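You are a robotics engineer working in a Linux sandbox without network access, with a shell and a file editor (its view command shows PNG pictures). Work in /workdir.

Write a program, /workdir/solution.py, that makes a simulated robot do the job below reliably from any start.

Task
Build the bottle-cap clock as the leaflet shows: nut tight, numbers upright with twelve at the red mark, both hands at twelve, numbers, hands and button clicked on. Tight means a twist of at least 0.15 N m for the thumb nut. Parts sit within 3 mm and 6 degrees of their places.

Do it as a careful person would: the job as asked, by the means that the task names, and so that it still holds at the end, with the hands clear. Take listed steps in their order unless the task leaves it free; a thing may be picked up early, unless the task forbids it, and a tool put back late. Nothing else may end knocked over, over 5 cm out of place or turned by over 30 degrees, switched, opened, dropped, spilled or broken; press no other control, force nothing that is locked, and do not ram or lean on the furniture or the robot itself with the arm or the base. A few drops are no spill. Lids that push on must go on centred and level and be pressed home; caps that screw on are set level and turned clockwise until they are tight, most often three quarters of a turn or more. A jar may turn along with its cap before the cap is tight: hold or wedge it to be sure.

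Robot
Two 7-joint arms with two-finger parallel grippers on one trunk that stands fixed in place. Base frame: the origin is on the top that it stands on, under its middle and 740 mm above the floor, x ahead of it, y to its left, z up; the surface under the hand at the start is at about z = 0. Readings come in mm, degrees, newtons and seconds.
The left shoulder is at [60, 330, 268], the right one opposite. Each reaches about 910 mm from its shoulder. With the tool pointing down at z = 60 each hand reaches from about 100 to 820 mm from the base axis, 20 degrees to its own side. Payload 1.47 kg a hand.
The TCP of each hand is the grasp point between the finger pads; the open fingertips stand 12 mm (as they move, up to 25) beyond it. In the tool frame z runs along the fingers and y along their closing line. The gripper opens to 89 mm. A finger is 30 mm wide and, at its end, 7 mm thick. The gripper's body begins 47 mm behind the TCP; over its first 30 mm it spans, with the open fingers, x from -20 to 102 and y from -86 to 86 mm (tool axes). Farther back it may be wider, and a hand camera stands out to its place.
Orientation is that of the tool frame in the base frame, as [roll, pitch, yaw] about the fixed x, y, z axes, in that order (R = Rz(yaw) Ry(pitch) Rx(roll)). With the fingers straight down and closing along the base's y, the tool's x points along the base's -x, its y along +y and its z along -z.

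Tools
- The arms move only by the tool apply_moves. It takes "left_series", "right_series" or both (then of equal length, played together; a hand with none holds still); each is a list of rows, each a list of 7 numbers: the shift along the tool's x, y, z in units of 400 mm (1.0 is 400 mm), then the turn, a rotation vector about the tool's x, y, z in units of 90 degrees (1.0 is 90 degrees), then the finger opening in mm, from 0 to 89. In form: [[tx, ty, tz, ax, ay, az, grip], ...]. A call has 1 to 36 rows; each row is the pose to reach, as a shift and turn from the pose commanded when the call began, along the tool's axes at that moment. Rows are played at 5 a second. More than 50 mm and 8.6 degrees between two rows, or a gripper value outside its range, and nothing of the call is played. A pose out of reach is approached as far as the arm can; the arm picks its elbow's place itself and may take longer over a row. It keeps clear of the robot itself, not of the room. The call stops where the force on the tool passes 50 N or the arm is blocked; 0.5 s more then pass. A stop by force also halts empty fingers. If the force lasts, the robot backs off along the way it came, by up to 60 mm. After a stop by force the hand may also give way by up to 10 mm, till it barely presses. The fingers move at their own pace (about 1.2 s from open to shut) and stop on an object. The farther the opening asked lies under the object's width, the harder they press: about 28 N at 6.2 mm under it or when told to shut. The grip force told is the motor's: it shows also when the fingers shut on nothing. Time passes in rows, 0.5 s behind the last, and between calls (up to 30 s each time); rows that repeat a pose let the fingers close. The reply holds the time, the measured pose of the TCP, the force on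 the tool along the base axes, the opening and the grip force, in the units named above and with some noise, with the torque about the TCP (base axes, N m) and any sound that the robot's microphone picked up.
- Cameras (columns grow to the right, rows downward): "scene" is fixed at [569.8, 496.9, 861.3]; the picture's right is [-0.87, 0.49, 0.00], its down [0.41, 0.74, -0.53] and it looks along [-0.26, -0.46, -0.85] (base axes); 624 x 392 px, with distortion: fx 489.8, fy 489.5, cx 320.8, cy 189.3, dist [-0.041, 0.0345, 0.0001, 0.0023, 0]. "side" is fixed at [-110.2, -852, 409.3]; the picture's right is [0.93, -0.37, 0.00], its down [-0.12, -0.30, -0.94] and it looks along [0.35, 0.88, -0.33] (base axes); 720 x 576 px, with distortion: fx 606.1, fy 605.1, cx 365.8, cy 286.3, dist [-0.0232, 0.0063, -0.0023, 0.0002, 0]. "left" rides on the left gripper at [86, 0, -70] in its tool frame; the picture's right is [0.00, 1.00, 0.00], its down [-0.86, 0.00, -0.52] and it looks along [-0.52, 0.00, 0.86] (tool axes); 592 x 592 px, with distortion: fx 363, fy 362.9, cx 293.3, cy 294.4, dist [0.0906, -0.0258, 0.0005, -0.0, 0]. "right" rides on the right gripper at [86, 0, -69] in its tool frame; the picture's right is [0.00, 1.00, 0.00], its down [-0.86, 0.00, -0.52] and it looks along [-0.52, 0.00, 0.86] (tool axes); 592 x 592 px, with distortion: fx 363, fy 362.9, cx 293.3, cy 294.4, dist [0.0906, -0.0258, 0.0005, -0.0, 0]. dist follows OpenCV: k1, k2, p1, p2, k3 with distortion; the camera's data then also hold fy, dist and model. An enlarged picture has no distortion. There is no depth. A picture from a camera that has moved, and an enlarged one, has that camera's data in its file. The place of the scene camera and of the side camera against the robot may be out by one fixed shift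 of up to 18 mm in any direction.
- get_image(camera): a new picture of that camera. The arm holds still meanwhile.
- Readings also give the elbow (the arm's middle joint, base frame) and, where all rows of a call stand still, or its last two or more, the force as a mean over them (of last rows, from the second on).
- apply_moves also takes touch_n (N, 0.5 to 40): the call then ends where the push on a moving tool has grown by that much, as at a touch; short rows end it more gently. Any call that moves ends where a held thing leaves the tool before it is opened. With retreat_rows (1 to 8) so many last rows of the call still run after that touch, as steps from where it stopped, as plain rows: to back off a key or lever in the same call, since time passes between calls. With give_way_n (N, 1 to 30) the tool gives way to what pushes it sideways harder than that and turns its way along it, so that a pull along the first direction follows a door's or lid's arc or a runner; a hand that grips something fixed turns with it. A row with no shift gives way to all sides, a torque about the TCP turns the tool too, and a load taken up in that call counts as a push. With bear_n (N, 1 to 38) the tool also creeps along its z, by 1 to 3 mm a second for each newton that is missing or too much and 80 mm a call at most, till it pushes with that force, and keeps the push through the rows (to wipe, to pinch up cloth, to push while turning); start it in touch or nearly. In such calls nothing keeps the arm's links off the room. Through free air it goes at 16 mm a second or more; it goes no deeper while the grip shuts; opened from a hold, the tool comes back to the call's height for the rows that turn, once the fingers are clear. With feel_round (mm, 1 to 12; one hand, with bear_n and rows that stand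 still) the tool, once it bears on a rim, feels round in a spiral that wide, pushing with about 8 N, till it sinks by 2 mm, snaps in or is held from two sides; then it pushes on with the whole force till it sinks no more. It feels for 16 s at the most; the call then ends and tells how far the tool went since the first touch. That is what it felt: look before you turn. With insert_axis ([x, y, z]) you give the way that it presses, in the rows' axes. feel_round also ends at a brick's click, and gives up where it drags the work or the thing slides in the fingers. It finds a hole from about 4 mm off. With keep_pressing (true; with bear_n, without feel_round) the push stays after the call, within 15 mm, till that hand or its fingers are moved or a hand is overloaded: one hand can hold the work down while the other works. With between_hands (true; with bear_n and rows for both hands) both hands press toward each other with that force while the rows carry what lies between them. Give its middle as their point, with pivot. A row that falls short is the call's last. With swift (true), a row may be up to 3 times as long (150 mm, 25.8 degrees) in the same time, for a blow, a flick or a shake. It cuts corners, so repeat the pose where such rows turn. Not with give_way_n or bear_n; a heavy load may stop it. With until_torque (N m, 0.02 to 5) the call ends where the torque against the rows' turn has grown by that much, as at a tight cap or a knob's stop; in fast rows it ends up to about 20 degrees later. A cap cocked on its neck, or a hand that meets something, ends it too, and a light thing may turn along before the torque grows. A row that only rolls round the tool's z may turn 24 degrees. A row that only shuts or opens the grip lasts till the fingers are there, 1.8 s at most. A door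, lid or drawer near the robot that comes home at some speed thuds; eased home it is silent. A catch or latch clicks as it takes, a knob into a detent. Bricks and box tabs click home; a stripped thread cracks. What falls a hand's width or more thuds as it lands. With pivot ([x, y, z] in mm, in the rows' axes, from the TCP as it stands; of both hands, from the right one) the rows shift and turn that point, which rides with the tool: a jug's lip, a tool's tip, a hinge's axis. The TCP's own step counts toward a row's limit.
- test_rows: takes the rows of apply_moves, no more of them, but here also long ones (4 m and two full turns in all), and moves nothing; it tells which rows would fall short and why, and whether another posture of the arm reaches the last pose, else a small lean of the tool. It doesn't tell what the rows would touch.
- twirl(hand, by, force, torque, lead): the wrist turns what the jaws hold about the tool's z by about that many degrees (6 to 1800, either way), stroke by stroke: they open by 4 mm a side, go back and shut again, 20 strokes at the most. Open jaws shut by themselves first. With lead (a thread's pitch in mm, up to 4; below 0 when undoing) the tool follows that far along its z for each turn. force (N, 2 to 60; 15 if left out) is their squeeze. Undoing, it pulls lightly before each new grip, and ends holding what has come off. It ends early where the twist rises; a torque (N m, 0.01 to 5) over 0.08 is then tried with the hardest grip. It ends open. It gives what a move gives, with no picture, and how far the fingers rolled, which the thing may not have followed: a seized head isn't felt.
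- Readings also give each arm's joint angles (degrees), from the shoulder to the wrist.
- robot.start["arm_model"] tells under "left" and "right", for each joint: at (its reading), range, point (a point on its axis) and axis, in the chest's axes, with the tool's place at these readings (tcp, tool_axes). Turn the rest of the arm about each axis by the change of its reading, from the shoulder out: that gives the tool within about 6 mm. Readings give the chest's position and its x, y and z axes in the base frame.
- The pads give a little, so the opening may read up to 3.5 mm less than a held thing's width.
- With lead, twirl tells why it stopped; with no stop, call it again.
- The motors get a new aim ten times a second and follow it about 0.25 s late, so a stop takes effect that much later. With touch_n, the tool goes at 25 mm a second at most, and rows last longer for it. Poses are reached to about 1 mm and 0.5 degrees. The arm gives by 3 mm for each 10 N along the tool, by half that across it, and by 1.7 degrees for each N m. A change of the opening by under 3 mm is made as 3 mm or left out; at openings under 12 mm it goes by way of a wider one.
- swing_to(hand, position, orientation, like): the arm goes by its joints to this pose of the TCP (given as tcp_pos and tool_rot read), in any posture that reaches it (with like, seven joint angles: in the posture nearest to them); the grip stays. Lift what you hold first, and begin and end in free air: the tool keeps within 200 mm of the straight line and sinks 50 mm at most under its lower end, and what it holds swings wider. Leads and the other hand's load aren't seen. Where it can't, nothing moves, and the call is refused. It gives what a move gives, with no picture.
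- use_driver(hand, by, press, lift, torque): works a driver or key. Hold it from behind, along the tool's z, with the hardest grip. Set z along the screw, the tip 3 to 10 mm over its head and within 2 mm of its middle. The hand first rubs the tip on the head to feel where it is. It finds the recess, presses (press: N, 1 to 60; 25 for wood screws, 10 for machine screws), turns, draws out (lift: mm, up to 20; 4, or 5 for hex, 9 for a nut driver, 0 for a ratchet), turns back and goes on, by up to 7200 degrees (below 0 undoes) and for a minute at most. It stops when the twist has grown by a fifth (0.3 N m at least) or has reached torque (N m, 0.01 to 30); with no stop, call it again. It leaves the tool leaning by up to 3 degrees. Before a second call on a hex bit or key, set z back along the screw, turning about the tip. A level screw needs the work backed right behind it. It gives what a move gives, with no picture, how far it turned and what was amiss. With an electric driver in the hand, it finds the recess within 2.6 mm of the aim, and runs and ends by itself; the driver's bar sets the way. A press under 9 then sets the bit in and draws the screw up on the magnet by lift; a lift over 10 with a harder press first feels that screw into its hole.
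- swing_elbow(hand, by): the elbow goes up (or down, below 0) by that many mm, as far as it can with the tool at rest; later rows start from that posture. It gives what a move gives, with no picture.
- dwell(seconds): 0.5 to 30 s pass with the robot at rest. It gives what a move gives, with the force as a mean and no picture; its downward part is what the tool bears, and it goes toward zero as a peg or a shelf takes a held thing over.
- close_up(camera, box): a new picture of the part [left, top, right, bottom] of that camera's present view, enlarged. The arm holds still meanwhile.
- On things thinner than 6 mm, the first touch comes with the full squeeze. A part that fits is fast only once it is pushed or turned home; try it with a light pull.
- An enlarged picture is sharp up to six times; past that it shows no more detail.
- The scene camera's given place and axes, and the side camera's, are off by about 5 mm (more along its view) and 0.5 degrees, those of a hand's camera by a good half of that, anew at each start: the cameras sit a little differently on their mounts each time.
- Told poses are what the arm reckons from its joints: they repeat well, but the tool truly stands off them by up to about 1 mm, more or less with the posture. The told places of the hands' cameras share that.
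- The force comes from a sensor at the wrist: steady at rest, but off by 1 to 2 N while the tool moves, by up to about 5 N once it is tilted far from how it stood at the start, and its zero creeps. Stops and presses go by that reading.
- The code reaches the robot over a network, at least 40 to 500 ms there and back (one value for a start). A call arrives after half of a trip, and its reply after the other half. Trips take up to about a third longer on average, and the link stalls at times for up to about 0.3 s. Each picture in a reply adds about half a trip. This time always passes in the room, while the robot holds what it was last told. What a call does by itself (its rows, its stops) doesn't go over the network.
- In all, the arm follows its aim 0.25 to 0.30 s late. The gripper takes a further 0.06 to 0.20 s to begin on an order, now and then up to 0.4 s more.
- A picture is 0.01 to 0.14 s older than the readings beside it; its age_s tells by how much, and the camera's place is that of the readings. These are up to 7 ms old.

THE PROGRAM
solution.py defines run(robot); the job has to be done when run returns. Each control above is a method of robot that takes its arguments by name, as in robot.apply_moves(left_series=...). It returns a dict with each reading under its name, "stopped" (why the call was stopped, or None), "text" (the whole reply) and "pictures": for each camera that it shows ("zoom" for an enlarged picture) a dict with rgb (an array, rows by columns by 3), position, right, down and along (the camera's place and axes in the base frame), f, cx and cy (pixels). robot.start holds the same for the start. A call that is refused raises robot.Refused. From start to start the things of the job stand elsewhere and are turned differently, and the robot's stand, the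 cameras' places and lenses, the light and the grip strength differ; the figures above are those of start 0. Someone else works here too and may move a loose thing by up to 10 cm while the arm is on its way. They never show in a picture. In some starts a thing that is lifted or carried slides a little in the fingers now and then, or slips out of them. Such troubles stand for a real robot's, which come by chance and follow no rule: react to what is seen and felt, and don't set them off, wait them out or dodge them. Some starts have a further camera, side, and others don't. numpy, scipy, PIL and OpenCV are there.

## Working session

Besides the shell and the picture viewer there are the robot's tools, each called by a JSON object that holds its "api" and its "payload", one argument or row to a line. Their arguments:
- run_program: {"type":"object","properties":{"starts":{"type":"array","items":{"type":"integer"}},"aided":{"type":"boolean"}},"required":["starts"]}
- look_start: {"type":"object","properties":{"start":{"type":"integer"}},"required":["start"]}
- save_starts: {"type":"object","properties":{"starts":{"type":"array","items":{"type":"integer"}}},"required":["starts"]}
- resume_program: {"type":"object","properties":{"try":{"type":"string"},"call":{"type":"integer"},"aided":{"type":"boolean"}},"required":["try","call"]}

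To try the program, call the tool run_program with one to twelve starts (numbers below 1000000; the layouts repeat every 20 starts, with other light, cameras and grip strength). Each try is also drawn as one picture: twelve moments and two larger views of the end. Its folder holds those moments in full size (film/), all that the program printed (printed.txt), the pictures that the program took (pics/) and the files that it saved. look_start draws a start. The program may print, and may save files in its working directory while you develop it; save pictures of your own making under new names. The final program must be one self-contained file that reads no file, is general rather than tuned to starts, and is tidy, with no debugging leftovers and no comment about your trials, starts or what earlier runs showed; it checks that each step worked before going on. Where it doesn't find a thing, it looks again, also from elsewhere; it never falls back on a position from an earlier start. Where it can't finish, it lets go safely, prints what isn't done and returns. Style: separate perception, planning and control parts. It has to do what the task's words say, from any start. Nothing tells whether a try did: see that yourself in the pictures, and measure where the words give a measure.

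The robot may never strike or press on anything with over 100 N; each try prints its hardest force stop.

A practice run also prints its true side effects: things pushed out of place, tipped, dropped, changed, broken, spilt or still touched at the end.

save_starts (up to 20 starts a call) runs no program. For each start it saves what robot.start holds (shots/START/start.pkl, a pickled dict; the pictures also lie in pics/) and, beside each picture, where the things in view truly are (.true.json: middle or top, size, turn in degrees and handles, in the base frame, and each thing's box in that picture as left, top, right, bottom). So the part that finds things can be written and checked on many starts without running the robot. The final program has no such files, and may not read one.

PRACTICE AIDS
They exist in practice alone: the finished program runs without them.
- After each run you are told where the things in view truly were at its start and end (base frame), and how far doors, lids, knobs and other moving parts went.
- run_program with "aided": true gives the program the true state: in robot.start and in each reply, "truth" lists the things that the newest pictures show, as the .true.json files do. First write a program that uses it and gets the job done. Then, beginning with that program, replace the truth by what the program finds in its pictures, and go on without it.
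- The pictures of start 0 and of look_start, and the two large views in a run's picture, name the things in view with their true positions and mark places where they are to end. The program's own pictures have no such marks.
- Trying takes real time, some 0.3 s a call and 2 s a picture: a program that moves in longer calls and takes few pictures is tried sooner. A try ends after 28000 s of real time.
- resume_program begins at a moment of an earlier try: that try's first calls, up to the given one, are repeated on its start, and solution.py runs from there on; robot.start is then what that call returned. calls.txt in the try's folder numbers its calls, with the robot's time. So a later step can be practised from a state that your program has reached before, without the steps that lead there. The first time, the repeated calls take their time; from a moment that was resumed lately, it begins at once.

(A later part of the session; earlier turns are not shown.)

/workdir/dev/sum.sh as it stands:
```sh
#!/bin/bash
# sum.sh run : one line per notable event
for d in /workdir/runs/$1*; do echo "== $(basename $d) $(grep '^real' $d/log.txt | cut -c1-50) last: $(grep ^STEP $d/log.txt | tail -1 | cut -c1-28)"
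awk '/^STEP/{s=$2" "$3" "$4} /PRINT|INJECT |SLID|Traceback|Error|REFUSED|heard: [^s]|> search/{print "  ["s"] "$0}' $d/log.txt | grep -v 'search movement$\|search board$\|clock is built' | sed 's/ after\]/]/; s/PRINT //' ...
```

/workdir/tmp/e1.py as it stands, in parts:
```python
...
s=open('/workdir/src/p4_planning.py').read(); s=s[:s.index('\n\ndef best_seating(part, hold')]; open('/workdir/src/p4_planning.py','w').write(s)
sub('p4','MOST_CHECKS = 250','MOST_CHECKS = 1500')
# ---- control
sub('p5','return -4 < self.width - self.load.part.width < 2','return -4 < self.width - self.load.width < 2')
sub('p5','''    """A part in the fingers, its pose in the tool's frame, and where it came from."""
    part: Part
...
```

{"api": "run_program", "payload": {
  "starts": [180,181,182,183,184,185,186,187,188,189,190,191]
}}

```text
start 180: the program ran to its end; ended at 1258 s after 707 calls; force stops 0; side effects: none; picture: runs/065_start180/film.png
truly, at the start (base frame, mm): clock movement middle [99.0, 153.0, 29.0], turned -100.0 degrees; clock face board middle [394.0, 296.0, 42.0], turned -98.0 degrees; steel washer middle [445.0, -140.0, 21.0], turned -90.0 degrees; number cap middle [184.0, -188.0, 26.0], turned -58.0 degrees; number cap middle [202.0, -236.0, 26.0], turned -95.0 degrees; number cap middle [220.0, -285.0, 26.0], turned -65.0 degrees; number cap middle [238.0, -334.0, 26.0], turned -40.0 degrees; number cap middle [233.0, -169.0, 26.0], turned -80.0 degrees; number cap middle [251.0, -218.0, 26.0], turned -52.0 degrees; number cap middle [269.0, -267.0, 26.0], turned -102.0 degrees; number cap middle [287.0, -316.0, 26.0], turned -62.0 degrees; number cap middle [281.0, -151.0, 26.0], turned -85.0 degrees; number cap middle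 [300.0, -200.0, 26.0], turned -46.0 degrees; number cap middle [318.0, -249.0, 26.0], turned -76.0 degrees; number cap middle [336.0, -297.0, 26.0], turned -35.0 degrees; thumb nut middle [525.0, -51.0, 5.0], turned -140.0 degrees
truly, at the end (base frame, mm): clock movement middle [357.0, 50.0, 41.0], turned -91.0 degrees; clock face board middle [344.0, 49.0, 35.0], turned -90.0 degrees; steel washer middle [345.0, 49.0, 34.0], turned -67.0 degrees; number cap middle [273.0, 90.0, 40.0], turned -90.0 degrees; number cap middle [386.0, -22.0, 40.0], turned -90.0 degrees; number cap middle [415.0, 91.0, 40.0], turned -90.0 degrees; number cap middle [304.0, -22.0, 40.0], turned -90.0 degrees; number cap middle [344.0, 131.0, 40.0], turned -90.0 degrees; number cap middle [426.0, 50.0, 40.0], turned -90.0 degrees; number cap middle [274.0, 8.0, 40.0], turned -90.0 degrees; number cap middle [416.0, 9.0, 40.0], turned -90.0 degrees; number cap middle [345.0, -33.0, 40.0], turned -90.0 degrees; number cap middle [385.0, 120.0, 40.0], turned -90.0 degrees; number cap middle [262.0, 49.0, 40.0], turned -90.0 degrees; number cap middle [303.0, 120.0, 40.0], turned -90.0 degrees; thumb nut middle [345.0, 50.0, 39.0], turned 157.0 degrees
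The clock is built.

start 181: the program ran to its end; ended at 1342 s after 814 calls; force stops 0; side effects: none; picture: runs/065_start181/film.png
truly, at the start (base frame, mm): clock movement middle [188.0, 215.0, 29.0], turned 120.0 degrees; clock face board middle [396.0, 296.0, 42.0], turned -64.0 degrees; steel washer middle [419.0, -177.0, 21.0], turned -93.0 degrees; number cap middle [202.0, -202.0, 26.0], turned -75.0 degrees; number cap middle [205.0, -254.0, 26.0], turned -112.0 degrees; number cap middle [209.0, -306.0, 26.0], turned -82.0 degrees; number cap middle [212.0, -358.0, 26.0], turned -57.0 degrees; number cap middle [254.0, -199.0, 26.0], turned -97.0 degrees; number cap middle [257.0, -251.0, 26.0], turned -69.0 degrees; number cap middle [260.0, -303.0, 26.0], turned -119.0 degrees; number cap middle [264.0, -355.0, 26.0], turned -79.0 degrees; number cap middle [306.0, -196.0, 26.0], turned -102.0 degrees; number cap middle [309.0, -248.0, 26.0], turned -63.0 degrees; number cap middle [312.0, -300.0, 26.0], turned -93.0 degrees; number cap middle [315.0, -352.0, 26.0], turned -52.0 degrees; thumb nut middle [478.0, -215.0, 15.0], turned -102.0 degrees
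truly, at the end (base frame, mm): clock movement middle [358.0, -1.0, 41.0], turned -90.0 degrees; clock face board middle [345.0, -1.0, 35.0], turned -90.0 degrees; steel washer middle [345.0, -1.0, 34.0], turned -78.0 degrees; number cap middle [274.0, 40.0, 40.0], turned -91.0 degrees; number cap middle [386.0, -72.0, 40.0], turned -90.0 degrees; number cap middle [416.0, 40.0, 40.0], turned -90.0 degrees; number cap middle [304.0, -72.0, 40.0], turned -90.0 degrees; number cap middle [345.0, 81.0, 40.0], turned -90.0 degrees; number cap middle [427.0, -1.0, 40.0], turned -90.0 degrees; number cap middle [274.0, -42.0, 40.0], turned -90.0 degrees; number cap middle [416.0, -42.0, 40.0], turned -90.0 degrees; number cap middle [345.0, -83.0, 40.0], turned -91.0 degrees; number cap middle [386.0, 70.0, 40.0], turned -90.0 degrees; number cap middle [263.0, -1.0, 40.0], turned -90.0 degrees; number cap middle [304.0, 70.0, 40.0], turned -90.0 degrees; thumb nut middle [346.0, -1.0, 39.0], turned -110.0 degrees
Setback: the left arm was stopped in row 16 (left hand): the held thing left the tool.
Setback: the right arm was stopped in row 3 (right hand): the held thing left the tool.
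Setback: the right arm was stopped in row 13 (right hand): the held thing left the tool.
The clock is built.

start 182: the program ran to its end; ended at 1128 s after 708 calls; force stops 0; side effects: none; picture: runs/065_start182/film.png
truly, at the start (base frame, mm): clock movement middle [140.0, 148.0, 29.0], turned 24.0 degrees; clock face board middle [326.0, 283.0, 42.0], turned -89.0 degrees; steel washer middle [411.0, -170.0, 21.0], turned -89.0 degrees; number cap middle [164.0, -215.0, 26.0], turned -62.0 degrees; number cap middle [178.0, -265.0, 26.0], turned -99.0 degrees; number cap middle [193.0, -315.0, 26.0], turned -69.0 degrees; number cap middle [207.0, -365.0, 26.0], turned -44.0 degrees; number cap middle [214.0, -201.0, 26.0], turned -84.0 degrees; number cap middle [228.0, -251.0, 26.0], turned -56.0 degrees; number cap middle [243.0, -301.0, 26.0], turned -106.0 degrees; number cap middle [257.0, -351.0, 26.0], turned -66.0 degrees; number cap middle [264.0, -186.0, 26.0], turned -89.0 degrees; number cap middle [278.0, -236.0, 26.0], turned -50.0 degrees; number cap middle [293.0, -287.0, 26.0], turned -80.0 degrees; number cap middle [307.0, -337.0, 26.0], turned -39.0 degrees; thumb nut middle [477.0, -228.0, 15.0], turned 104.0 degrees
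truly, at the end (base frame, mm): clock movement middle [356.0, 0.0, 41.0], turned -90.0 degrees; clock face board middle [345.0, 0.0, 35.0], turned -90.0 degrees; steel washer middle [345.0, 0.0, 34.0], turned -72.0 degrees; number cap middle [274.0, 41.0, 40.0], turned -90.0 degrees; number cap middle [386.0, -70.0, 40.0], turned -90.0 degrees; number cap middle [416.0, 42.0, 40.0], turned -90.0 degrees; number cap middle [304.0, -71.0, 40.0], turned -90.0 degrees; number cap middle [345.0, 82.0, 40.0], turned -90.0 degrees; number cap middle [427.0, 1.0, 40.0], turned -90.0 degrees; number cap middle [274.0, -41.0, 40.0], turned -90.0 degrees; number cap middle [416.0, -40.0, 40.0], turned -90.0 degrees; number cap middle [345.0, -82.0, 40.0], turned -90.0 degrees; number cap middle [386.0, 72.0, 40.0], turned -90.0 degrees; number cap middle [263.0, 0.0, 40.0], turned -90.0 degrees; number cap middle [304.0, 71.0, 40.0], turned -90.0 degrees; thumb nut middle [344.0, 0.0, 39.0], turned 76.0 degrees
The clock is built.

start 183: the program ran to its end; ended at 1639 s after 1007 calls; force stops 0; side effects: none; picture: runs/065_start183/film.png
truly, at the start (base frame, mm): clock movement middle [117.0, 162.0, 29.0], turned 140.0 degrees; clock face board middle [390.0, 461.0, 42.0], turned -58.0 degrees; steel washer middle [386.0, -19.0, 21.0], turned -90.0 degrees; number cap middle [108.0, -52.0, 26.0], turned -51.0 degrees; number cap middle [131.0, -98.0, 26.0], turned -88.0 degrees; number cap middle [155.0, -144.0, 26.0], turned -58.0 degrees; number cap middle [179.0, -190.0, 26.0], turned -33.0 degrees; number cap middle [154.0, -28.0, 26.0], turned -73.0 degrees; number cap middle [178.0, -74.0, 26.0], turned -45.0 degrees; number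 cap middle [201.0, -120.0, 26.0], turned -95.0 degrees; number cap middle [225.0, -167.0, 26.0], turned -55.0 degrees; number cap middle [200.0, -4.0, 26.0], turned -78.0 degrees; number cap middle [224.0, -50.0, 26.0], turned -39.0 degrees; number cap middle [248.0, -97.0, 26.0], turned -69.0 degrees; number cap middle [271.0, -143.0, 26.0], turned -28.0 degrees; thumb nut middle [467.0, -65.0, 11.0], turned -84.0 degrees
truly, at the end (base frame, mm): clock movement middle [356.0, 150.0, 41.0], turned -90.0 degrees; clock face board middle [344.0, 150.0, 35.0], turned -90.0 degrees; steel washer middle [344.0, 150.0, 34.0], turned -81.0 degrees; number cap middle [273.0, 191.0, 40.0], turned -90.0 degrees; number cap middle [385.0, 78.0, 40.0], turned -90.0 degrees; number cap middle [415.0, 190.0, 40.0], turned -89.0 degrees; number cap middle [303.0, 79.0, 40.0], turned -90.0 degrees; number cap middle [344.0, 232.0, 40.0], turned -90.0 degrees; number cap middle [426.0, 149.0, 40.0], turned -91.0 degrees; number cap middle [273.0, 109.0, 40.0], turned -90.0 degrees; number cap middle [415.0, 108.0, 40.0], turned -90.0 degrees; number cap middle [344.0, 68.0, 40.0], turned -90.0 degrees; number cap middle [385.0, 220.0, 40.0], turned -90.0 degrees; number cap middle [262.0, 150.0, 40.0], turned -90.0 degrees; number cap middle [303.0, 221.0, 40.0], turned -90.0 degrees; thumb nut middle [344.0, 150.0, 39.0], turned -80.0 degrees
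Setback: the nut does not catch the thread this way up.
The clock is built.

start 184: the program ran to its end; ended at 1664 s after 885 calls; force stops 0; side effects: none; picture: runs/065_start184/film.png
truly, at the start (base frame, mm): clock movement middle [117.0, 47.0, 29.0], turned -154.0 degrees; clock face board middle [401.0, 387.0, 42.0], turned -114.0 degrees; steel washer middle [457.0, -112.0, 21.0], turned -81.0 degrees; number cap middle [156.0, -54.0, 26.0], turned -82.0 degrees; number cap middle [152.0, -106.0, 26.0], turned -119.0 degrees; number cap middle [149.0, -158.0, 26.0], turned -89.0 degrees; number cap middle [145.0, -210.0, 26.0], turned -64.0 degrees; number cap middle [207.0, -57.0, 26.0], turned -104.0 degrees; number cap middle [204.0, -109.0, 26.0], turned -76.0 degrees; number cap middle [201.0, -161.0, 26.0], turned -126.0 degrees; number cap middle [197.0, -213.0, 26.0], turned -86.0 degrees; number cap middle [259.0, -61.0, 26.0], turned -109.0 degrees; number cap middle [256.0, -113.0, 26.0], turned -70.0 degrees; number cap middle [252.0, -165.0, 26.0], turned -100.0 degrees; number cap middle [249.0, -216.0, 26.0], turned -59.0 degrees; thumb nut middle [520.0, -153.0, 15.0], turned -174.0 degrees
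truly, at the end (base frame, mm): clock movement middle [357.0, 100.0, 41.0], turned -90.0 degrees; clock face board middle [344.0, 99.0, 35.0], turned -90.0 degrees; steel washer middle [345.0, 100.0, 34.0], turned -41.0 degrees; number cap middle [273.0, 140.0, 40.0], turned -90.0 degrees; number cap middle [385.0, 28.0, 40.0], turned -90.0 degrees; number cap middle [415.0, 140.0, 40.0], turned -90.0 degrees; number cap middle [303.0, 28.0, 40.0], turned -90.0 degrees; number cap middle [344.0, 181.0, 40.0], turned -91.0 degrees; number cap middle [426.0, 99.0, 40.0], turned -91.0 degrees; number cap middle [273.0, 58.0, 40.0], turned -90.0 degrees; number cap middle [415.0, 58.0, 40.0], turned -90.0 degrees; number cap middle [344.0, 17.0, 40.0], turned -90.0 degrees; number cap middle [385.0, 170.0, 40.0], turned -90.0 degrees; number cap middle [262.0, 99.0, 40.0], turned -90.0 degrees; number cap middle [303.0, 170.0, 40.0], turned -90.0 degrees; thumb nut middle [345.0, 100.0, 39.0], turned -172.0 degrees
Setback: the left arm was stopped in row 6 (left hand): the held thing left the tool.
Setback: the right arm was stopped in row 8 (right hand): the held thing left the tool.
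The clock is built.

start 185: the program ran to its end; ended at 1352 s after 781 calls; force stops 0; side effects: none; picture: runs/065_start185/film.png
truly, at the start (base frame, mm): clock movement middle [160.0, 28.0, 29.0], turned 6.0 degrees; clock face board middle [370.0, 182.0, 42.0], turned -103.0 degrees; steel washer middle [408.0, -218.0, 21.0], turned -86.0 degrees; number cap middle [205.0, -221.0, 26.0], turned -85.0 degrees; number cap middle [199.0, -273.0, 26.0], turned -122.0 degrees; number cap middle [193.0, -325.0, 26.0], turned -92.0 degrees; number cap middle [186.0, -376.0, 26.0], turned -67.0 degrees; number cap middle [257.0, -228.0, 26.0], turned -107.0 degrees; number cap middle [251.0, -279.0, 26.0], turned -79.0 degrees; number cap middle [244.0, -331.0, 26.0], turned -129.0 degrees; number cap middle [238.0, -382.0, 26.0], turned -89.0 degrees; number cap middle [309.0, -234.0, 26.0], turned -112.0 degrees; number cap middle [302.0, -286.0, 26.0], turned -73.0 degrees; number cap middle [296.0, -337.0, 26.0], turned -103.0 degrees; number cap middle [290.0, -389.0, 26.0], turned -62.0 degrees; thumb nut middle [477.0, -280.0, 15.0], turned 73.0 degrees
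truly, at the end (base frame, mm): clock movement middle [357.0, -50.0, 41.0], turned -91.0 degrees; clock face board middle [345.0, -51.0, 35.0], turned -90.0 degrees; steel washer middle [345.0, -50.0, 34.0], turned -67.0 degrees; number cap middle [274.0, -10.0, 40.0], turned -90.0 degrees; number cap middle [386.0, -121.0, 40.0], turned -90.0 degrees; number cap middle [416.0, -9.0, 40.0], turned -90.0 degrees; number cap middle [304.0, -122.0, 40.0], turned -90.0 degrees; number cap middle [345.0, 31.0, 40.0], turned -90.0 degrees; number cap middle [427.0, -50.0, 40.0], turned -90.0 degrees; number cap middle [274.0, -92.0, 40.0], turned -90.0 degrees; number cap middle [416.0, -91.0, 40.0], turned -90.0 degrees; number cap middle [345.0, -133.0, 40.0], turned -89.0 degrees; number cap middle [386.0, 21.0, 40.0], turned -90.0 degrees; number cap middle [263.0, -51.0, 40.0], turned -90.0 degrees; number cap middle [304.0, 20.0, 40.0], turned -90.0 degrees; thumb nut middle [345.0, -50.0, 39.0], turned 95.0 degrees
Setback: the right arm was stopped in row 3 (right hand): the held thing left the tool.
Setback: the right arm was stopped in row 15 (right hand): the held thing left the tool.
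The clock is built.

start 186: the program ran to its end; ended at 1732 s after 846 calls; force stops 0; side effects: none; picture: runs/065_start186/film.png
truly, at the start (base frame, mm): clock movement middle [206.0, 379.0, 29.0], turned -64.0 degrees; clock face board middle [438.0, 469.0, 42.0], turned -100.0 degrees; steel washer middle [435.0, 31.0, 21.0], turned -90.0 degrees; number cap middle [236.0, 8.0, 26.0], turned -115.0 degrees; number cap middle [205.0, -34.0, 26.0], turned -152.0 degrees; number cap middle [174.0, -75.0, 26.0], turned -122.0 degrees; number cap middle [143.0, -117.0, 26.0], turned -97.0 degrees; number cap middle [278.0, -23.0, 26.0], turned -137.0 degrees; number cap middle [247.0, -65.0, 26.0], turned -109.0 degrees; number cap middle [216.0, -107.0, 26.0], turned -159.0 degrees; number cap middle [185.0, -148.0, 26.0], turned -119.0 degrees; number cap middle [320.0, -54.0, 26.0], turned -142.0 degrees; number cap middle [289.0, -96.0, 26.0], turned -103.0 degrees; number cap middle [258.0, -138.0, 26.0], turned -133.0 degrees; number cap middle [226.0, -179.0, 26.0], turned -92.0 degrees; thumb nut middle [541.0, 68.0, 5.0], turned 162.0 degrees
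truly, at the end (base frame, mm): clock movement middle [357.0, 199.0, 41.0], turned -90.0 degrees; clock face board middle [345.0, 199.0, 35.0], turned -90.0 degrees; steel washer middle [345.0, 199.0, 34.0], turned -85.0 degrees; number cap middle [274.0, 240.0, 40.0], turned -91.0 degrees; number cap middle [387.0, 128.0, 40.0], turned -90.0 degrees; number cap middle [416.0, 240.0, 40.0], turned -90.0 degrees; number cap middle [305.0, 128.0, 40.0], turned -90.0 degrees; number cap middle [345.0, 281.0, 40.0], turned -90.0 degrees; number cap middle [427.0, 199.0, 40.0], turned -90.0 degrees; number cap middle [274.0, 158.0, 40.0], turned -90.0 degrees; number cap middle [416.0, 158.0, 40.0], turned -90.0 degrees; number cap middle [346.0, 117.0, 40.0], turned -90.0 degrees; number cap middle [386.0, 270.0, 40.0], turned -89.0 degrees; number cap middle [263.0, 199.0, 40.0], turned -90.0 degrees; number cap middle [304.0, 270.0, 40.0], turned -90.0 degrees; thumb nut middle [345.0, 200.0, 39.0], turned -141.0 degrees
The clock is built.

start 187: the program ran to its end; ended at 1428 s after 710 calls; force stops 0; side effects: none; picture: runs/065_start187/film.png
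truly, at the start (base frame, mm): clock movement middle [107.0, -107.0, 29.0], turned -5.0 degrees; clock face board middle [379.0, -72.0, 42.0], turned -94.0 degrees; steel washer middle [414.0, -515.0, 21.0], turned -91.0 degrees; number cap middle [201.0, -483.0, 26.0], turned -117.0 degrees; number cap middle [168.0, -523.0, 26.0], turned -154.0 degrees; number cap middle [136.0, -564.0, 26.0], turned -124.0 degrees; number cap middle [103.0, -605.0, 26.0], turned -99.0 degrees; number cap middle [241.0, -515.0, 26.0], turned -139.0 degrees; number cap middle [209.0, -556.0, 26.0], turned -111.0 degrees; number cap middle [176.0, -596.0, 26.0], turned -161.0 degrees; number cap middle [144.0, -637.0, 26.0], turned -121.0 degrees; number cap middle [282.0, -547.0, 26.0], turned -144.0 degrees; number cap middle [249.0, -588.0, 26.0], turned -105.0 degrees; number cap middle [217.0, -629.0, 26.0], turned -135.0 degrees; number cap middle [185.0, -669.0, 26.0], turned -94.0 degrees; thumb nut middle [466.0, -539.0, 15.0], turned -161.0 degrees
truly, at the end (base frame, mm): clock movement middle [357.0, -300.0, 41.0], turned -91.0 degrees; clock face board middle [345.0, -300.0, 35.0], turned -90.0 degrees; steel washer middle [344.0, -300.0, 34.0], turned -51.0 degrees; number cap middle [274.0, -259.0, 40.0], turned -90.0 degrees; number cap middle [386.0, -371.0, 40.0], turned -90.0 degrees; number cap middle [416.0, -259.0, 40.0], turned -90.0 degrees; number cap middle [304.0, -371.0, 40.0], turned -90.0 degrees; number cap middle [345.0, -218.0, 40.0], turned -90.0 degrees; number cap middle [427.0, -300.0, 40.0], turned -90.0 degrees; number cap middle [274.0, -341.0, 40.0], turned -90.0 degrees; number cap middle [416.0, -341.0, 40.0], turned -90.0 degrees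; number cap middle [345.0, -382.0, 40.0], turned -90.0 degrees; number cap middle [386.0, -229.0, 40.0], turned -90.0 degrees; number cap middle [263.0, -300.0, 40.0], turned -90.0 degrees; number cap middle [304.0, -229.0, 40.0], turned -90.0 degrees; thumb nut middle [345.0, -300.0, 39.0], turned -140.0 degrees
Setback: the minute hand is no longer where it was.
The clock is built.

start 188: the program ran to its end; ended at 1239 s after 717 calls; force stops 0; side effects: none; picture: runs/065_start188/film.png
truly, at the start (base frame, mm): clock movement middle [185.0, 411.0, 29.0], turned 19.0 degrees; clock face board middle [450.0, 442.0, 42.0], turned -93.0 degrees; steel washer middle [455.0, -79.0, 21.0], turned -86.0 degrees; number cap middle [159.0, -81.0, 26.0], turned -79.0 degrees; number cap middle [158.0, -133.0, 26.0], turned -116.0 degrees; number cap middle [158.0, -185.0, 26.0], turned -86.0 degrees; number cap middle [157.0, -237.0, 26.0], turned -61.0 degrees; number cap middle [211.0, -82.0, 26.0], turned -101.0 degrees; number cap middle [210.0, -134.0, 26.0], turned -73.0 degrees; number cap middle [210.0, -186.0, 26.0], turned -123.0 degrees; number cap middle [209.0, -238.0, 26.0], turned -83.0 degrees; number cap middle [263.0, -82.0, 26.0], turned -106.0 degrees; number cap middle [262.0, -134.0, 26.0], turned -67.0 degrees; number cap middle [262.0, -186.0, 26.0], turned -97.0 degrees; number cap middle [261.0, -238.0, 26.0], turned -56.0 degrees; thumb nut middle [456.0, -133.0, 15.0], turned -167.0 degrees
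truly, at the end (base frame, mm): clock movement middle [357.0, 100.0, 41.0], turned -90.0 degrees; clock face board middle [345.0, 100.0, 35.0], turned -90.0 degrees; steel washer middle [345.0, 100.0, 34.0], turned -64.0 degrees; number cap middle [274.0, 141.0, 40.0], turned -90.0 degrees; number cap middle [386.0, 30.0, 40.0], turned -90.0 degrees; number cap middle [416.0, 142.0, 40.0], turned -89.0 degrees; number cap middle [304.0, 29.0, 40.0], turned -90.0 degrees; number cap middle [345.0, 182.0, 40.0], turned -90.0 degrees; number cap middle [427.0, 101.0, 40.0], turned -90.0 degrees; number cap middle [274.0, 59.0, 40.0], turned -90.0 degrees; number cap middle [416.0, 60.0, 40.0], turned -90.0 degrees; number cap middle [345.0, 18.0, 40.0], turned -90.0 degrees; number cap middle [386.0, 172.0, 40.0], turned -90.0 degrees; number cap middle [263.0, 100.0, 40.0], turned -90.0 degrees; number cap middle [304.0, 171.0, 40.0], turned -90.0 degrees; thumb nut middle [345.0, 100.0, 39.0], turned -173.0 degrees
The clock is built.

start 189: the program ran to its end; ended at 1357 s after 768 calls; force stops 0; side effects: none; picture: runs/065_start189/film.png
truly, at the start (base frame, mm): clock movement middle [215.0, 521.0, 29.0], turned 102.0 degrees; clock face board middle [426.0, 433.0, 42.0], turned -75.0 degrees; steel washer middle [390.0, -43.0, 21.0], turned -76.0 degrees; number cap middle [104.0, -4.0, 26.0], turned -47.0 degrees; number cap middle [130.0, -49.0, 26.0], turned -84.0 degrees; number cap middle [157.0, -94.0, 26.0], turned -54.0 degrees; number cap middle [184.0, -138.0, 26.0], turned -29.0 degrees; number cap middle [148.0, 22.0, 26.0], turned -69.0 degrees; number cap middle [175.0, -22.0, 26.0], turned -41.0 degrees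; number cap middle [202.0, -67.0, 26.0], turned -91.0 degrees; number cap middle [228.0, -112.0, 26.0], turned -51.0 degrees; number cap middle [193.0, 49.0, 26.0], turned -74.0 degrees; number cap middle [220.0, 4.0, 26.0], turned -35.0 degrees; number cap middle [246.0, -40.0, 26.0], turned -65.0 degrees; number cap middle [273.0, -85.0, 26.0], turned -24.0 degrees; thumb nut middle [532.0, 87.0, 5.0], turned 167.0 degrees
truly, at the end (base frame, mm): clock movement middle [357.0, 200.0, 41.0], turned -91.0 degrees; clock face board middle [346.0, 200.0, 35.0], turned -90.0 degrees; steel washer middle [345.0, 200.0, 34.0], turned -37.0 degrees; number cap middle [274.0, 241.0, 40.0], turned -90.0 degrees; number cap middle [387.0, 129.0, 40.0], turned -90.0 degrees; number cap middle [416.0, 242.0, 40.0], turned -90.0 degrees; number cap middle [305.0, 129.0, 40.0], turned -90.0 degrees; number cap middle [345.0, 282.0, 40.0], turned -90.0 degrees; number cap middle [428.0, 201.0, 40.0], turned -90.0 degrees; number cap middle [275.0, 159.0, 40.0], turned -90.0 degrees; number cap middle [417.0, 160.0, 40.0], turned -90.0 degrees; number cap middle [346.0, 118.0, 40.0], turned -90.0 degrees; number cap middle [386.0, 271.0, 40.0], turned -90.0 degrees; number cap middle [264.0, 200.0, 40.0], turned -89.0 degrees; number cap middle [304.0, 271.0, 40.0], turned -90.0 degrees; thumb nut middle [345.0, 200.0, 39.0], turned -138.0 degrees
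The clock is built.

start 190: the program ran to its end; ended at 1228 s after 728 calls; force stops 0; side effects: none; picture: runs/065_start190/film.png
truly, at the start (base frame, mm): clock movement middle [74.0, 217.0, 29.0], turned 47.0 degrees; clock face board middle [414.0, 366.0, 42.0], turned -110.0 degrees; steel washer middle [355.0, -82.0, 21.0], turned -88.0 degrees; number cap middle [173.0, -77.0, 26.0], turned -92.0 degrees; number cap middle [160.0, -128.0, 26.0], turned -129.0 degrees; number cap middle [148.0, -178.0, 26.0], turned -99.0 degrees; number cap middle [135.0, -229.0, 26.0], turned -74.0 degrees; number cap middle [223.0, -90.0, 26.0], turned -114.0 degrees; number cap middle [211.0, -140.0, 26.0], turned -86.0 degrees; number cap middle [198.0, -191.0, 26.0], turned -136.0 degrees; number cap middle [186.0, -241.0, 26.0], turned -96.0 degrees; number cap middle [274.0, -103.0, 26.0], turned -119.0 degrees; number cap middle [261.0, -153.0, 26.0], turned -80.0 degrees; number cap middle [249.0, -203.0, 26.0], turned -110.0 degrees; number cap middle [236.0, -254.0, 26.0], turned -69.0 degrees; thumb nut middle [392.0, -141.0, 15.0], turned -82.0 degrees
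truly, at the end (base frame, mm): clock movement middle [357.0, 100.0, 41.0], turned -91.0 degrees; clock face board middle [345.0, 99.0, 35.0], turned -90.0 degrees; steel washer middle [346.0, 100.0, 34.0], turned -75.0 degrees; number cap middle [274.0, 140.0, 40.0], turned -90.0 degrees; number cap middle [387.0, 29.0, 40.0], turned -90.0 degrees; number cap middle [416.0, 141.0, 40.0], turned -90.0 degrees; number cap middle [305.0, 28.0, 40.0], turned -90.0 degrees; number cap middle [345.0, 181.0, 40.0], turned -90.0 degrees; number cap middle [427.0, 100.0, 40.0], turned -90.0 degrees; number cap middle [275.0, 58.0, 40.0], turned -90.0 degrees; number cap middle [417.0, 59.0, 40.0], turned -90.0 degrees; number cap middle [346.0, 17.0, 40.0], turned -90.0 degrees; number cap middle [386.0, 171.0, 40.0], turned -90.0 degrees; number cap middle [263.0, 99.0, 40.0], turned -90.0 degrees; number cap middle [304.0, 170.0, 40.0], turned -90.0 degrees; thumb nut middle [345.0, 100.0, 39.0], turned -85.0 degrees
The clock is built.

start 191: the program ran to its end; ended at 1261 s after 785 calls; force stops 0; side effects: none; picture: runs/065_start191/film.png
truly, at the start (base frame, mm): clock movement middle [64.0, 159.0, 29.0], turned 108.0 degrees; clock face board middle [396.0, 360.0, 42.0], turned -101.0 degrees; steel washer middle [383.0, -95.0, 21.0], turned -74.0 degrees; number cap middle [172.0, -114.0, 26.0], turned -73.0 degrees; number cap middle [177.0, -166.0, 26.0], turned -110.0 degrees; number cap middle [182.0, -218.0, 26.0], turned -80.0 degrees; number cap middle [187.0, -269.0, 26.0], turned -55.0 degrees; number cap middle [224.0, -109.0, 26.0], turned -95.0 degrees; number cap middle [229.0, -161.0, 26.0], turned -67.0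 degrees; number cap middle [234.0, -213.0, 26.0], turned -117.0 degrees; number cap middle [239.0, -264.0, 26.0], turned -77.0 degrees; number cap middle [276.0, -104.0, 26.0], turned -100.0 degrees; number cap middle [281.0, -156.0, 26.0], turned -61.0 degrees; number cap middle [286.0, -208.0, 26.0], turned -91.0 degrees; number cap middle [291.0, -259.0, 26.0], turned -50.0 degrees; thumb nut middle [565.0, -155.0, 5.0], turned 79.0 degrees
truly, at the end (base frame, mm): clock face board middle [345.0, 99.0, 35.0], turned -90.0 degrees; steel washer middle [345.0, 100.0, 34.0], turned -65.0 degrees; number cap middle [274.0, 140.0, 40.0], turned -90.0 degrees; number cap middle [386.0, 28.0, 40.0], turned -90.0 degrees; number cap middle [416.0, 141.0, 40.0], turned -90.0 degrees; number cap middle [304.0, 28.0, 40.0], turned -90.0 degrees; number cap middle [345.0, 181.0, 40.0], turned -90.0 degrees; number cap middle [427.0, 100.0, 40.0], turned -90.0 degrees; number cap middle [274.0, 58.0, 40.0], turned -90.0 degrees; number cap middle [416.0, 59.0, 40.0], turned -90.0 degrees; number cap middle [345.0, 17.0, 40.0], turned -90.0 degrees; number cap middle [386.0, 170.0, 40.0], turned -90.0 degrees; number cap middle [263.0, 99.0, 40.0], turned -90.0 degrees; number cap middle [304.0, 170.0, 40.0], turned -90.0 degrees; thumb nut middle [345.0, 100.0, 39.0], turned 46.0 degrees; hour hand middle [365.0, 100.0, 51.0], turned -90.0 degrees
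Setback: the left arm was stopped in row 5 (left hand): the held thing left the tool.
Setback: the right arm was stopped in row 12 (right hand): the held thing left the tool.
The clock is built.
```

```bash
cd /workdir && cat > dev/ends.py <<'EOF'
import sys,glob,cv2,numpy as np,os
ims=[]
for d in sorted(glob.glob(f'/workdir/runs/{sys.argv[1]}_*')):
    f=sorted(glob.glob(d+'/pics/*.png'),key=lambda p:int(os.path.basename(p).split('_')[0]))[-1]
    im=cv2.resize(cv2.imread(f),(400,400),interpolation=cv2.INTER_AREA); cv2.putText(im,os.path.basename(d),(4,14),0,0.5,(0,255,255),1); ims.append(im)
while len(ims)%4: ims.append(ims[0]*0)
cv2.imwrite('/workdir/tmp/s.png',np.vstack([np.hstack(ims[i:i+4]) for i in range(0,len(ims),4)]))
EOF
python3 dev/ends.py 065; N=30 dev/sum.sh 065 | cut -c1-200 | head -70
```

```text
== 065_start180 real 892.03 calls 707 views 149 last: STEP 21 new after call 699 r
== 065_start181 real 967.39 calls 814 views 172 last: STEP 21 new after call 806 r
  [1 movement] Setback: the left arm was stopped in row 16 (left hand): the held thing left the tool.
  [5 nut] Setback: the right arm was stopped in row 3 (right hand): the held thing left the tool.
  [5 nut]  > search nut
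  [10 cap 1] Setback: the right arm was stopped in row 13 (right hand): the held thing left the tool.
  [10 cap 1]  > search cap 1
== 065_start182 real 850.66 calls 708 views 149 last: STEP 21 new after call 700 r
== 065_start183 real 1161.84 calls 1007 views 195 last: STEP 21 new after call 999 r
  [5 nut]   SLID nut v 68 [509.28, -18.72, 27.71, -70.91, 37.88] tool d [-0.73, -0.44, 0.23, -1.18, 2.77, -2.55] shown 0.97
  [5 nut]   SLID nut v 73 [346.37, 149.13, 77.36, -37.57, 0.3] tool d [-0.15, 0.22, -0.3, -0.12, -0.12, 7.61] shown 0.95
  [5 nut] Setback: the nut does not catch the thread this way up.
  [5 nut]  > search nut
  [5 nut]   SLID nut v 99 [347.77, 148.72, 78.08, 52.1, 0.41] tool d [-0.16, 0.44, -0.12, -0.06, 0.08, 7.73] shown 0.96
== 065_start184 real 1088.35 calls 885 views 187 last: STEP 21 new after call 877 r
  [1 movement] Setback: the left arm was stopped in row 6 (left hand): the held thing left the tool.
  [5 nut]   SLID nut v 72 [344.88, 100.07, 77.07, -158.75, 0.07] tool d [0.64, -0.27, 0.01, 0.11, 0.21, 8.5] shown 0.98
  [19 minute hand]   SLID minute hand v 156 [381.21, -306.14, 21.94, 117.65, 9.88] tool d [-0.81, 0.75, 0.35, -1.13, -0.07, -3.62] shown 0.98
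  [20 button] Setback: the right arm was stopped in row 8 (right hand): the held thing left the tool.
  [20 button]  > search button
  [20 button]   SLID button v 182 [344.89, 99.33, 75.4, 101.8, 0.29] tool d [0.21, -0.27, -0.16, 0.4, 0.0, -12.17] shown 0.88
== 065_start185 real 963.16 calls 781 views 171 last: STEP 21 new after call 773 r
  [5 nut]   SLID nut v 58 [345.15, -51.19, 76.94, 50.78, 0.49] tool d [-0.26, 0.42, 0.05, -0.35, -0.16, 9.19] shown 0.92
  [6 cap 12] Setback: the right arm was stopped in row 3 (right hand): the held thing left the tool.
  [6 cap 12]  > search cap 12
  [18 hour hand]   SLID hour hand v 138 [345.06, -50.59, 81.81, -6.41, 1.82] tool d [-0.09, 0.61, 0.03, -0.08, -1.5, 6.46] shown 0.94
  [20 button] Setback: the right arm was stopped in row 15 (right hand): the held thing left the tool.
  [20 button]  > search button
== 065_start186 real 1131.55 calls 846 views 196 last: STEP 21 new after call 838 r
  [5 nut]   SLID nut v 57 [343.89, 198.54, 77.59, -98.66, 0.15] tool d [-0.61, 0.4, -0.12, -0.15, -0.2, 8.17] shown 0.99
  [8 cap 6]   SLID cap 6 v 74 [263.33, 199.85, 50.82, -1.15, 3.32] tool d [-0.63, 0.62, -0.73, -3.57, -0.44, 0.34] shown 1.0
  [20 button]  > search button
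  [20 button]   SLID button v 178 [334.08, -197.48, 39.44, -126.07, 98.99] tool d [-1.59, -0.88, -0.63, 3.87, -1.09, -2.63] shown 0.97
== 065_start187 real 958.58 calls 710 views 155 last: STEP 21 new after call 702 r
  [10 cap 1]   SLID cap 1 v 84 [416.8, -339.9, 51.52, -0.15, 3.79] tool d [0.07, -0.83, -0.91, 3.69, -0.26, -0.27] shown 1.0
  [19 minute hand] Setback: the minute hand is no longer where it was.
  [19 minute hand]  > search minute hand
== 065_start188 real 896.3 calls 717 views 153 last: STEP 21 new after call 709 r
  [5 nut]   SLID nut v 64 [344.63, 100.49, 77.08, 21.6, 0.78] tool d [0.01, 0.38, 0.1, -0.53, -0.46, 8.19] shown 0.97
== 065_start189 real 931.84 calls 768 views 165 last: STEP 21 new after call 760 r
  [5 nut]   SLID nut v 60 [345.08, 200.31, 76.75, 53.23, 0.17] tool d [-0.0, -0.25, 0.66, -0.17, -0.14, 6.54] shown 0.96
== 065_start190 real 874.08 calls 728 views 157 last: STEP 21 new after call 720 r
  [8 cap 6]   SLID cap 6 v 82 [263.72, 100.55, 48.01, 0.78, 3.81] tool d [1.08, 0.3, 1.52, 3.77, 0.85, -0.92] shown 1.0
  [19 minute hand]   SLID minute hand v 144 [345.99, 99.89, 73.62, -7.49, 0.65] tool d [-1.04, -0.72, 0.99, 1.11, -0.5, 7.59] shown 0.91
== 065_start191 real 956.58 calls 785 views 167 last: STEP 21 new after call 777 r
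  [2 board] Setback: the left arm was stopped in row 5 (left hand): the held thing left the tool.
  [15 cap 5] Setback: the right arm was stopped in row 12 (right hand): the held thing left the tool.
  [15 cap 5]  > search cap 5
```

View /workdir/tmp/s.png

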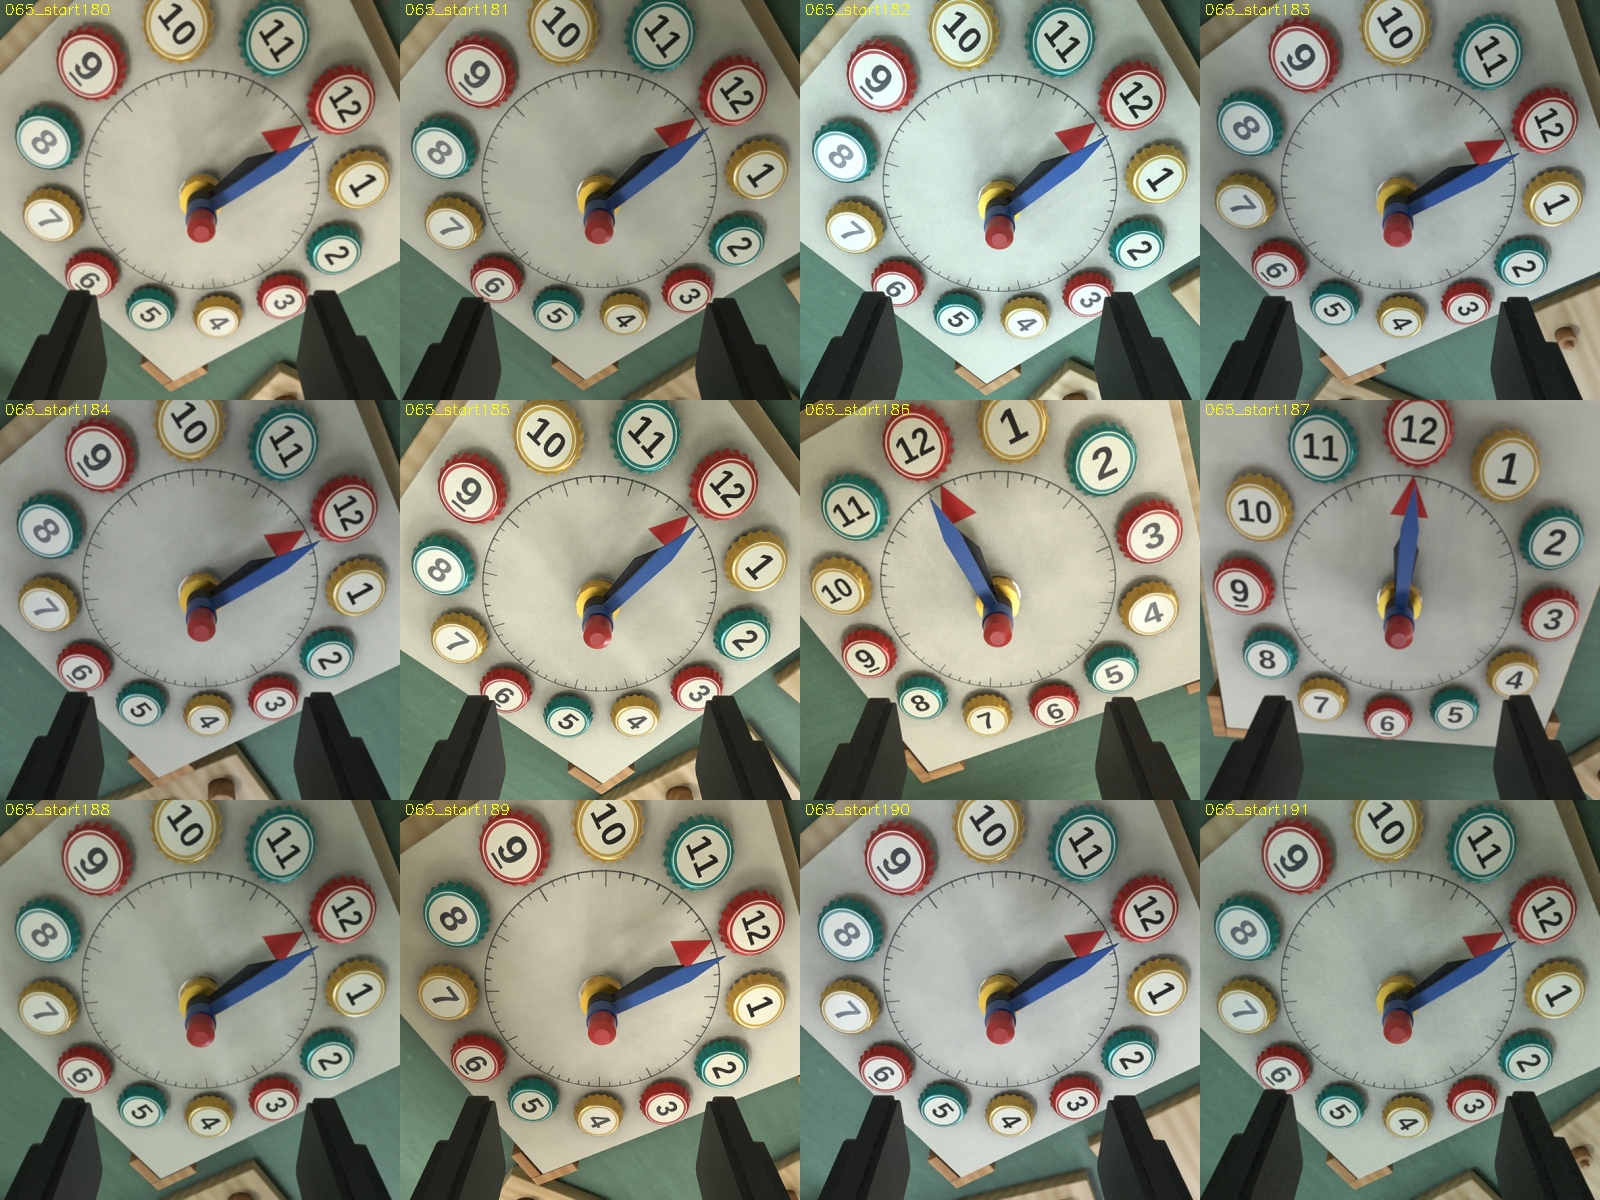

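```bash
cd /workdir; ls; cat dev/opt.json; cat dev/build.sh; wc -l src/*; diff -r src src_v10 && echo same
```

```text
__pycache__
dev
pics
runs
shots
solution.py
src
src_v1
src_v10
src_v2
src_v3
src_v4
src_v5
src_v6
src_v7
src_v8
src_v9
start0
tmp
{}
#!/bin/bash
# build.sh [dev files...]  -> solution.py
cd /workdir; cat src/p*.py "$@" > solution.py; python3 -m py_compile solution.py && wc -l solution.py
   232 src/p0_geometry.py
   279 src/p1_kit.py
   273 src/p2_vision.py
   398 src/p3_finding.py
   558 src/p4_planning.py
   210 src/p5_control.py
   343 src/p6_looking.py
   261 src/p7_handling.py
   245 src/p8_job.py
  2799 total
same
```

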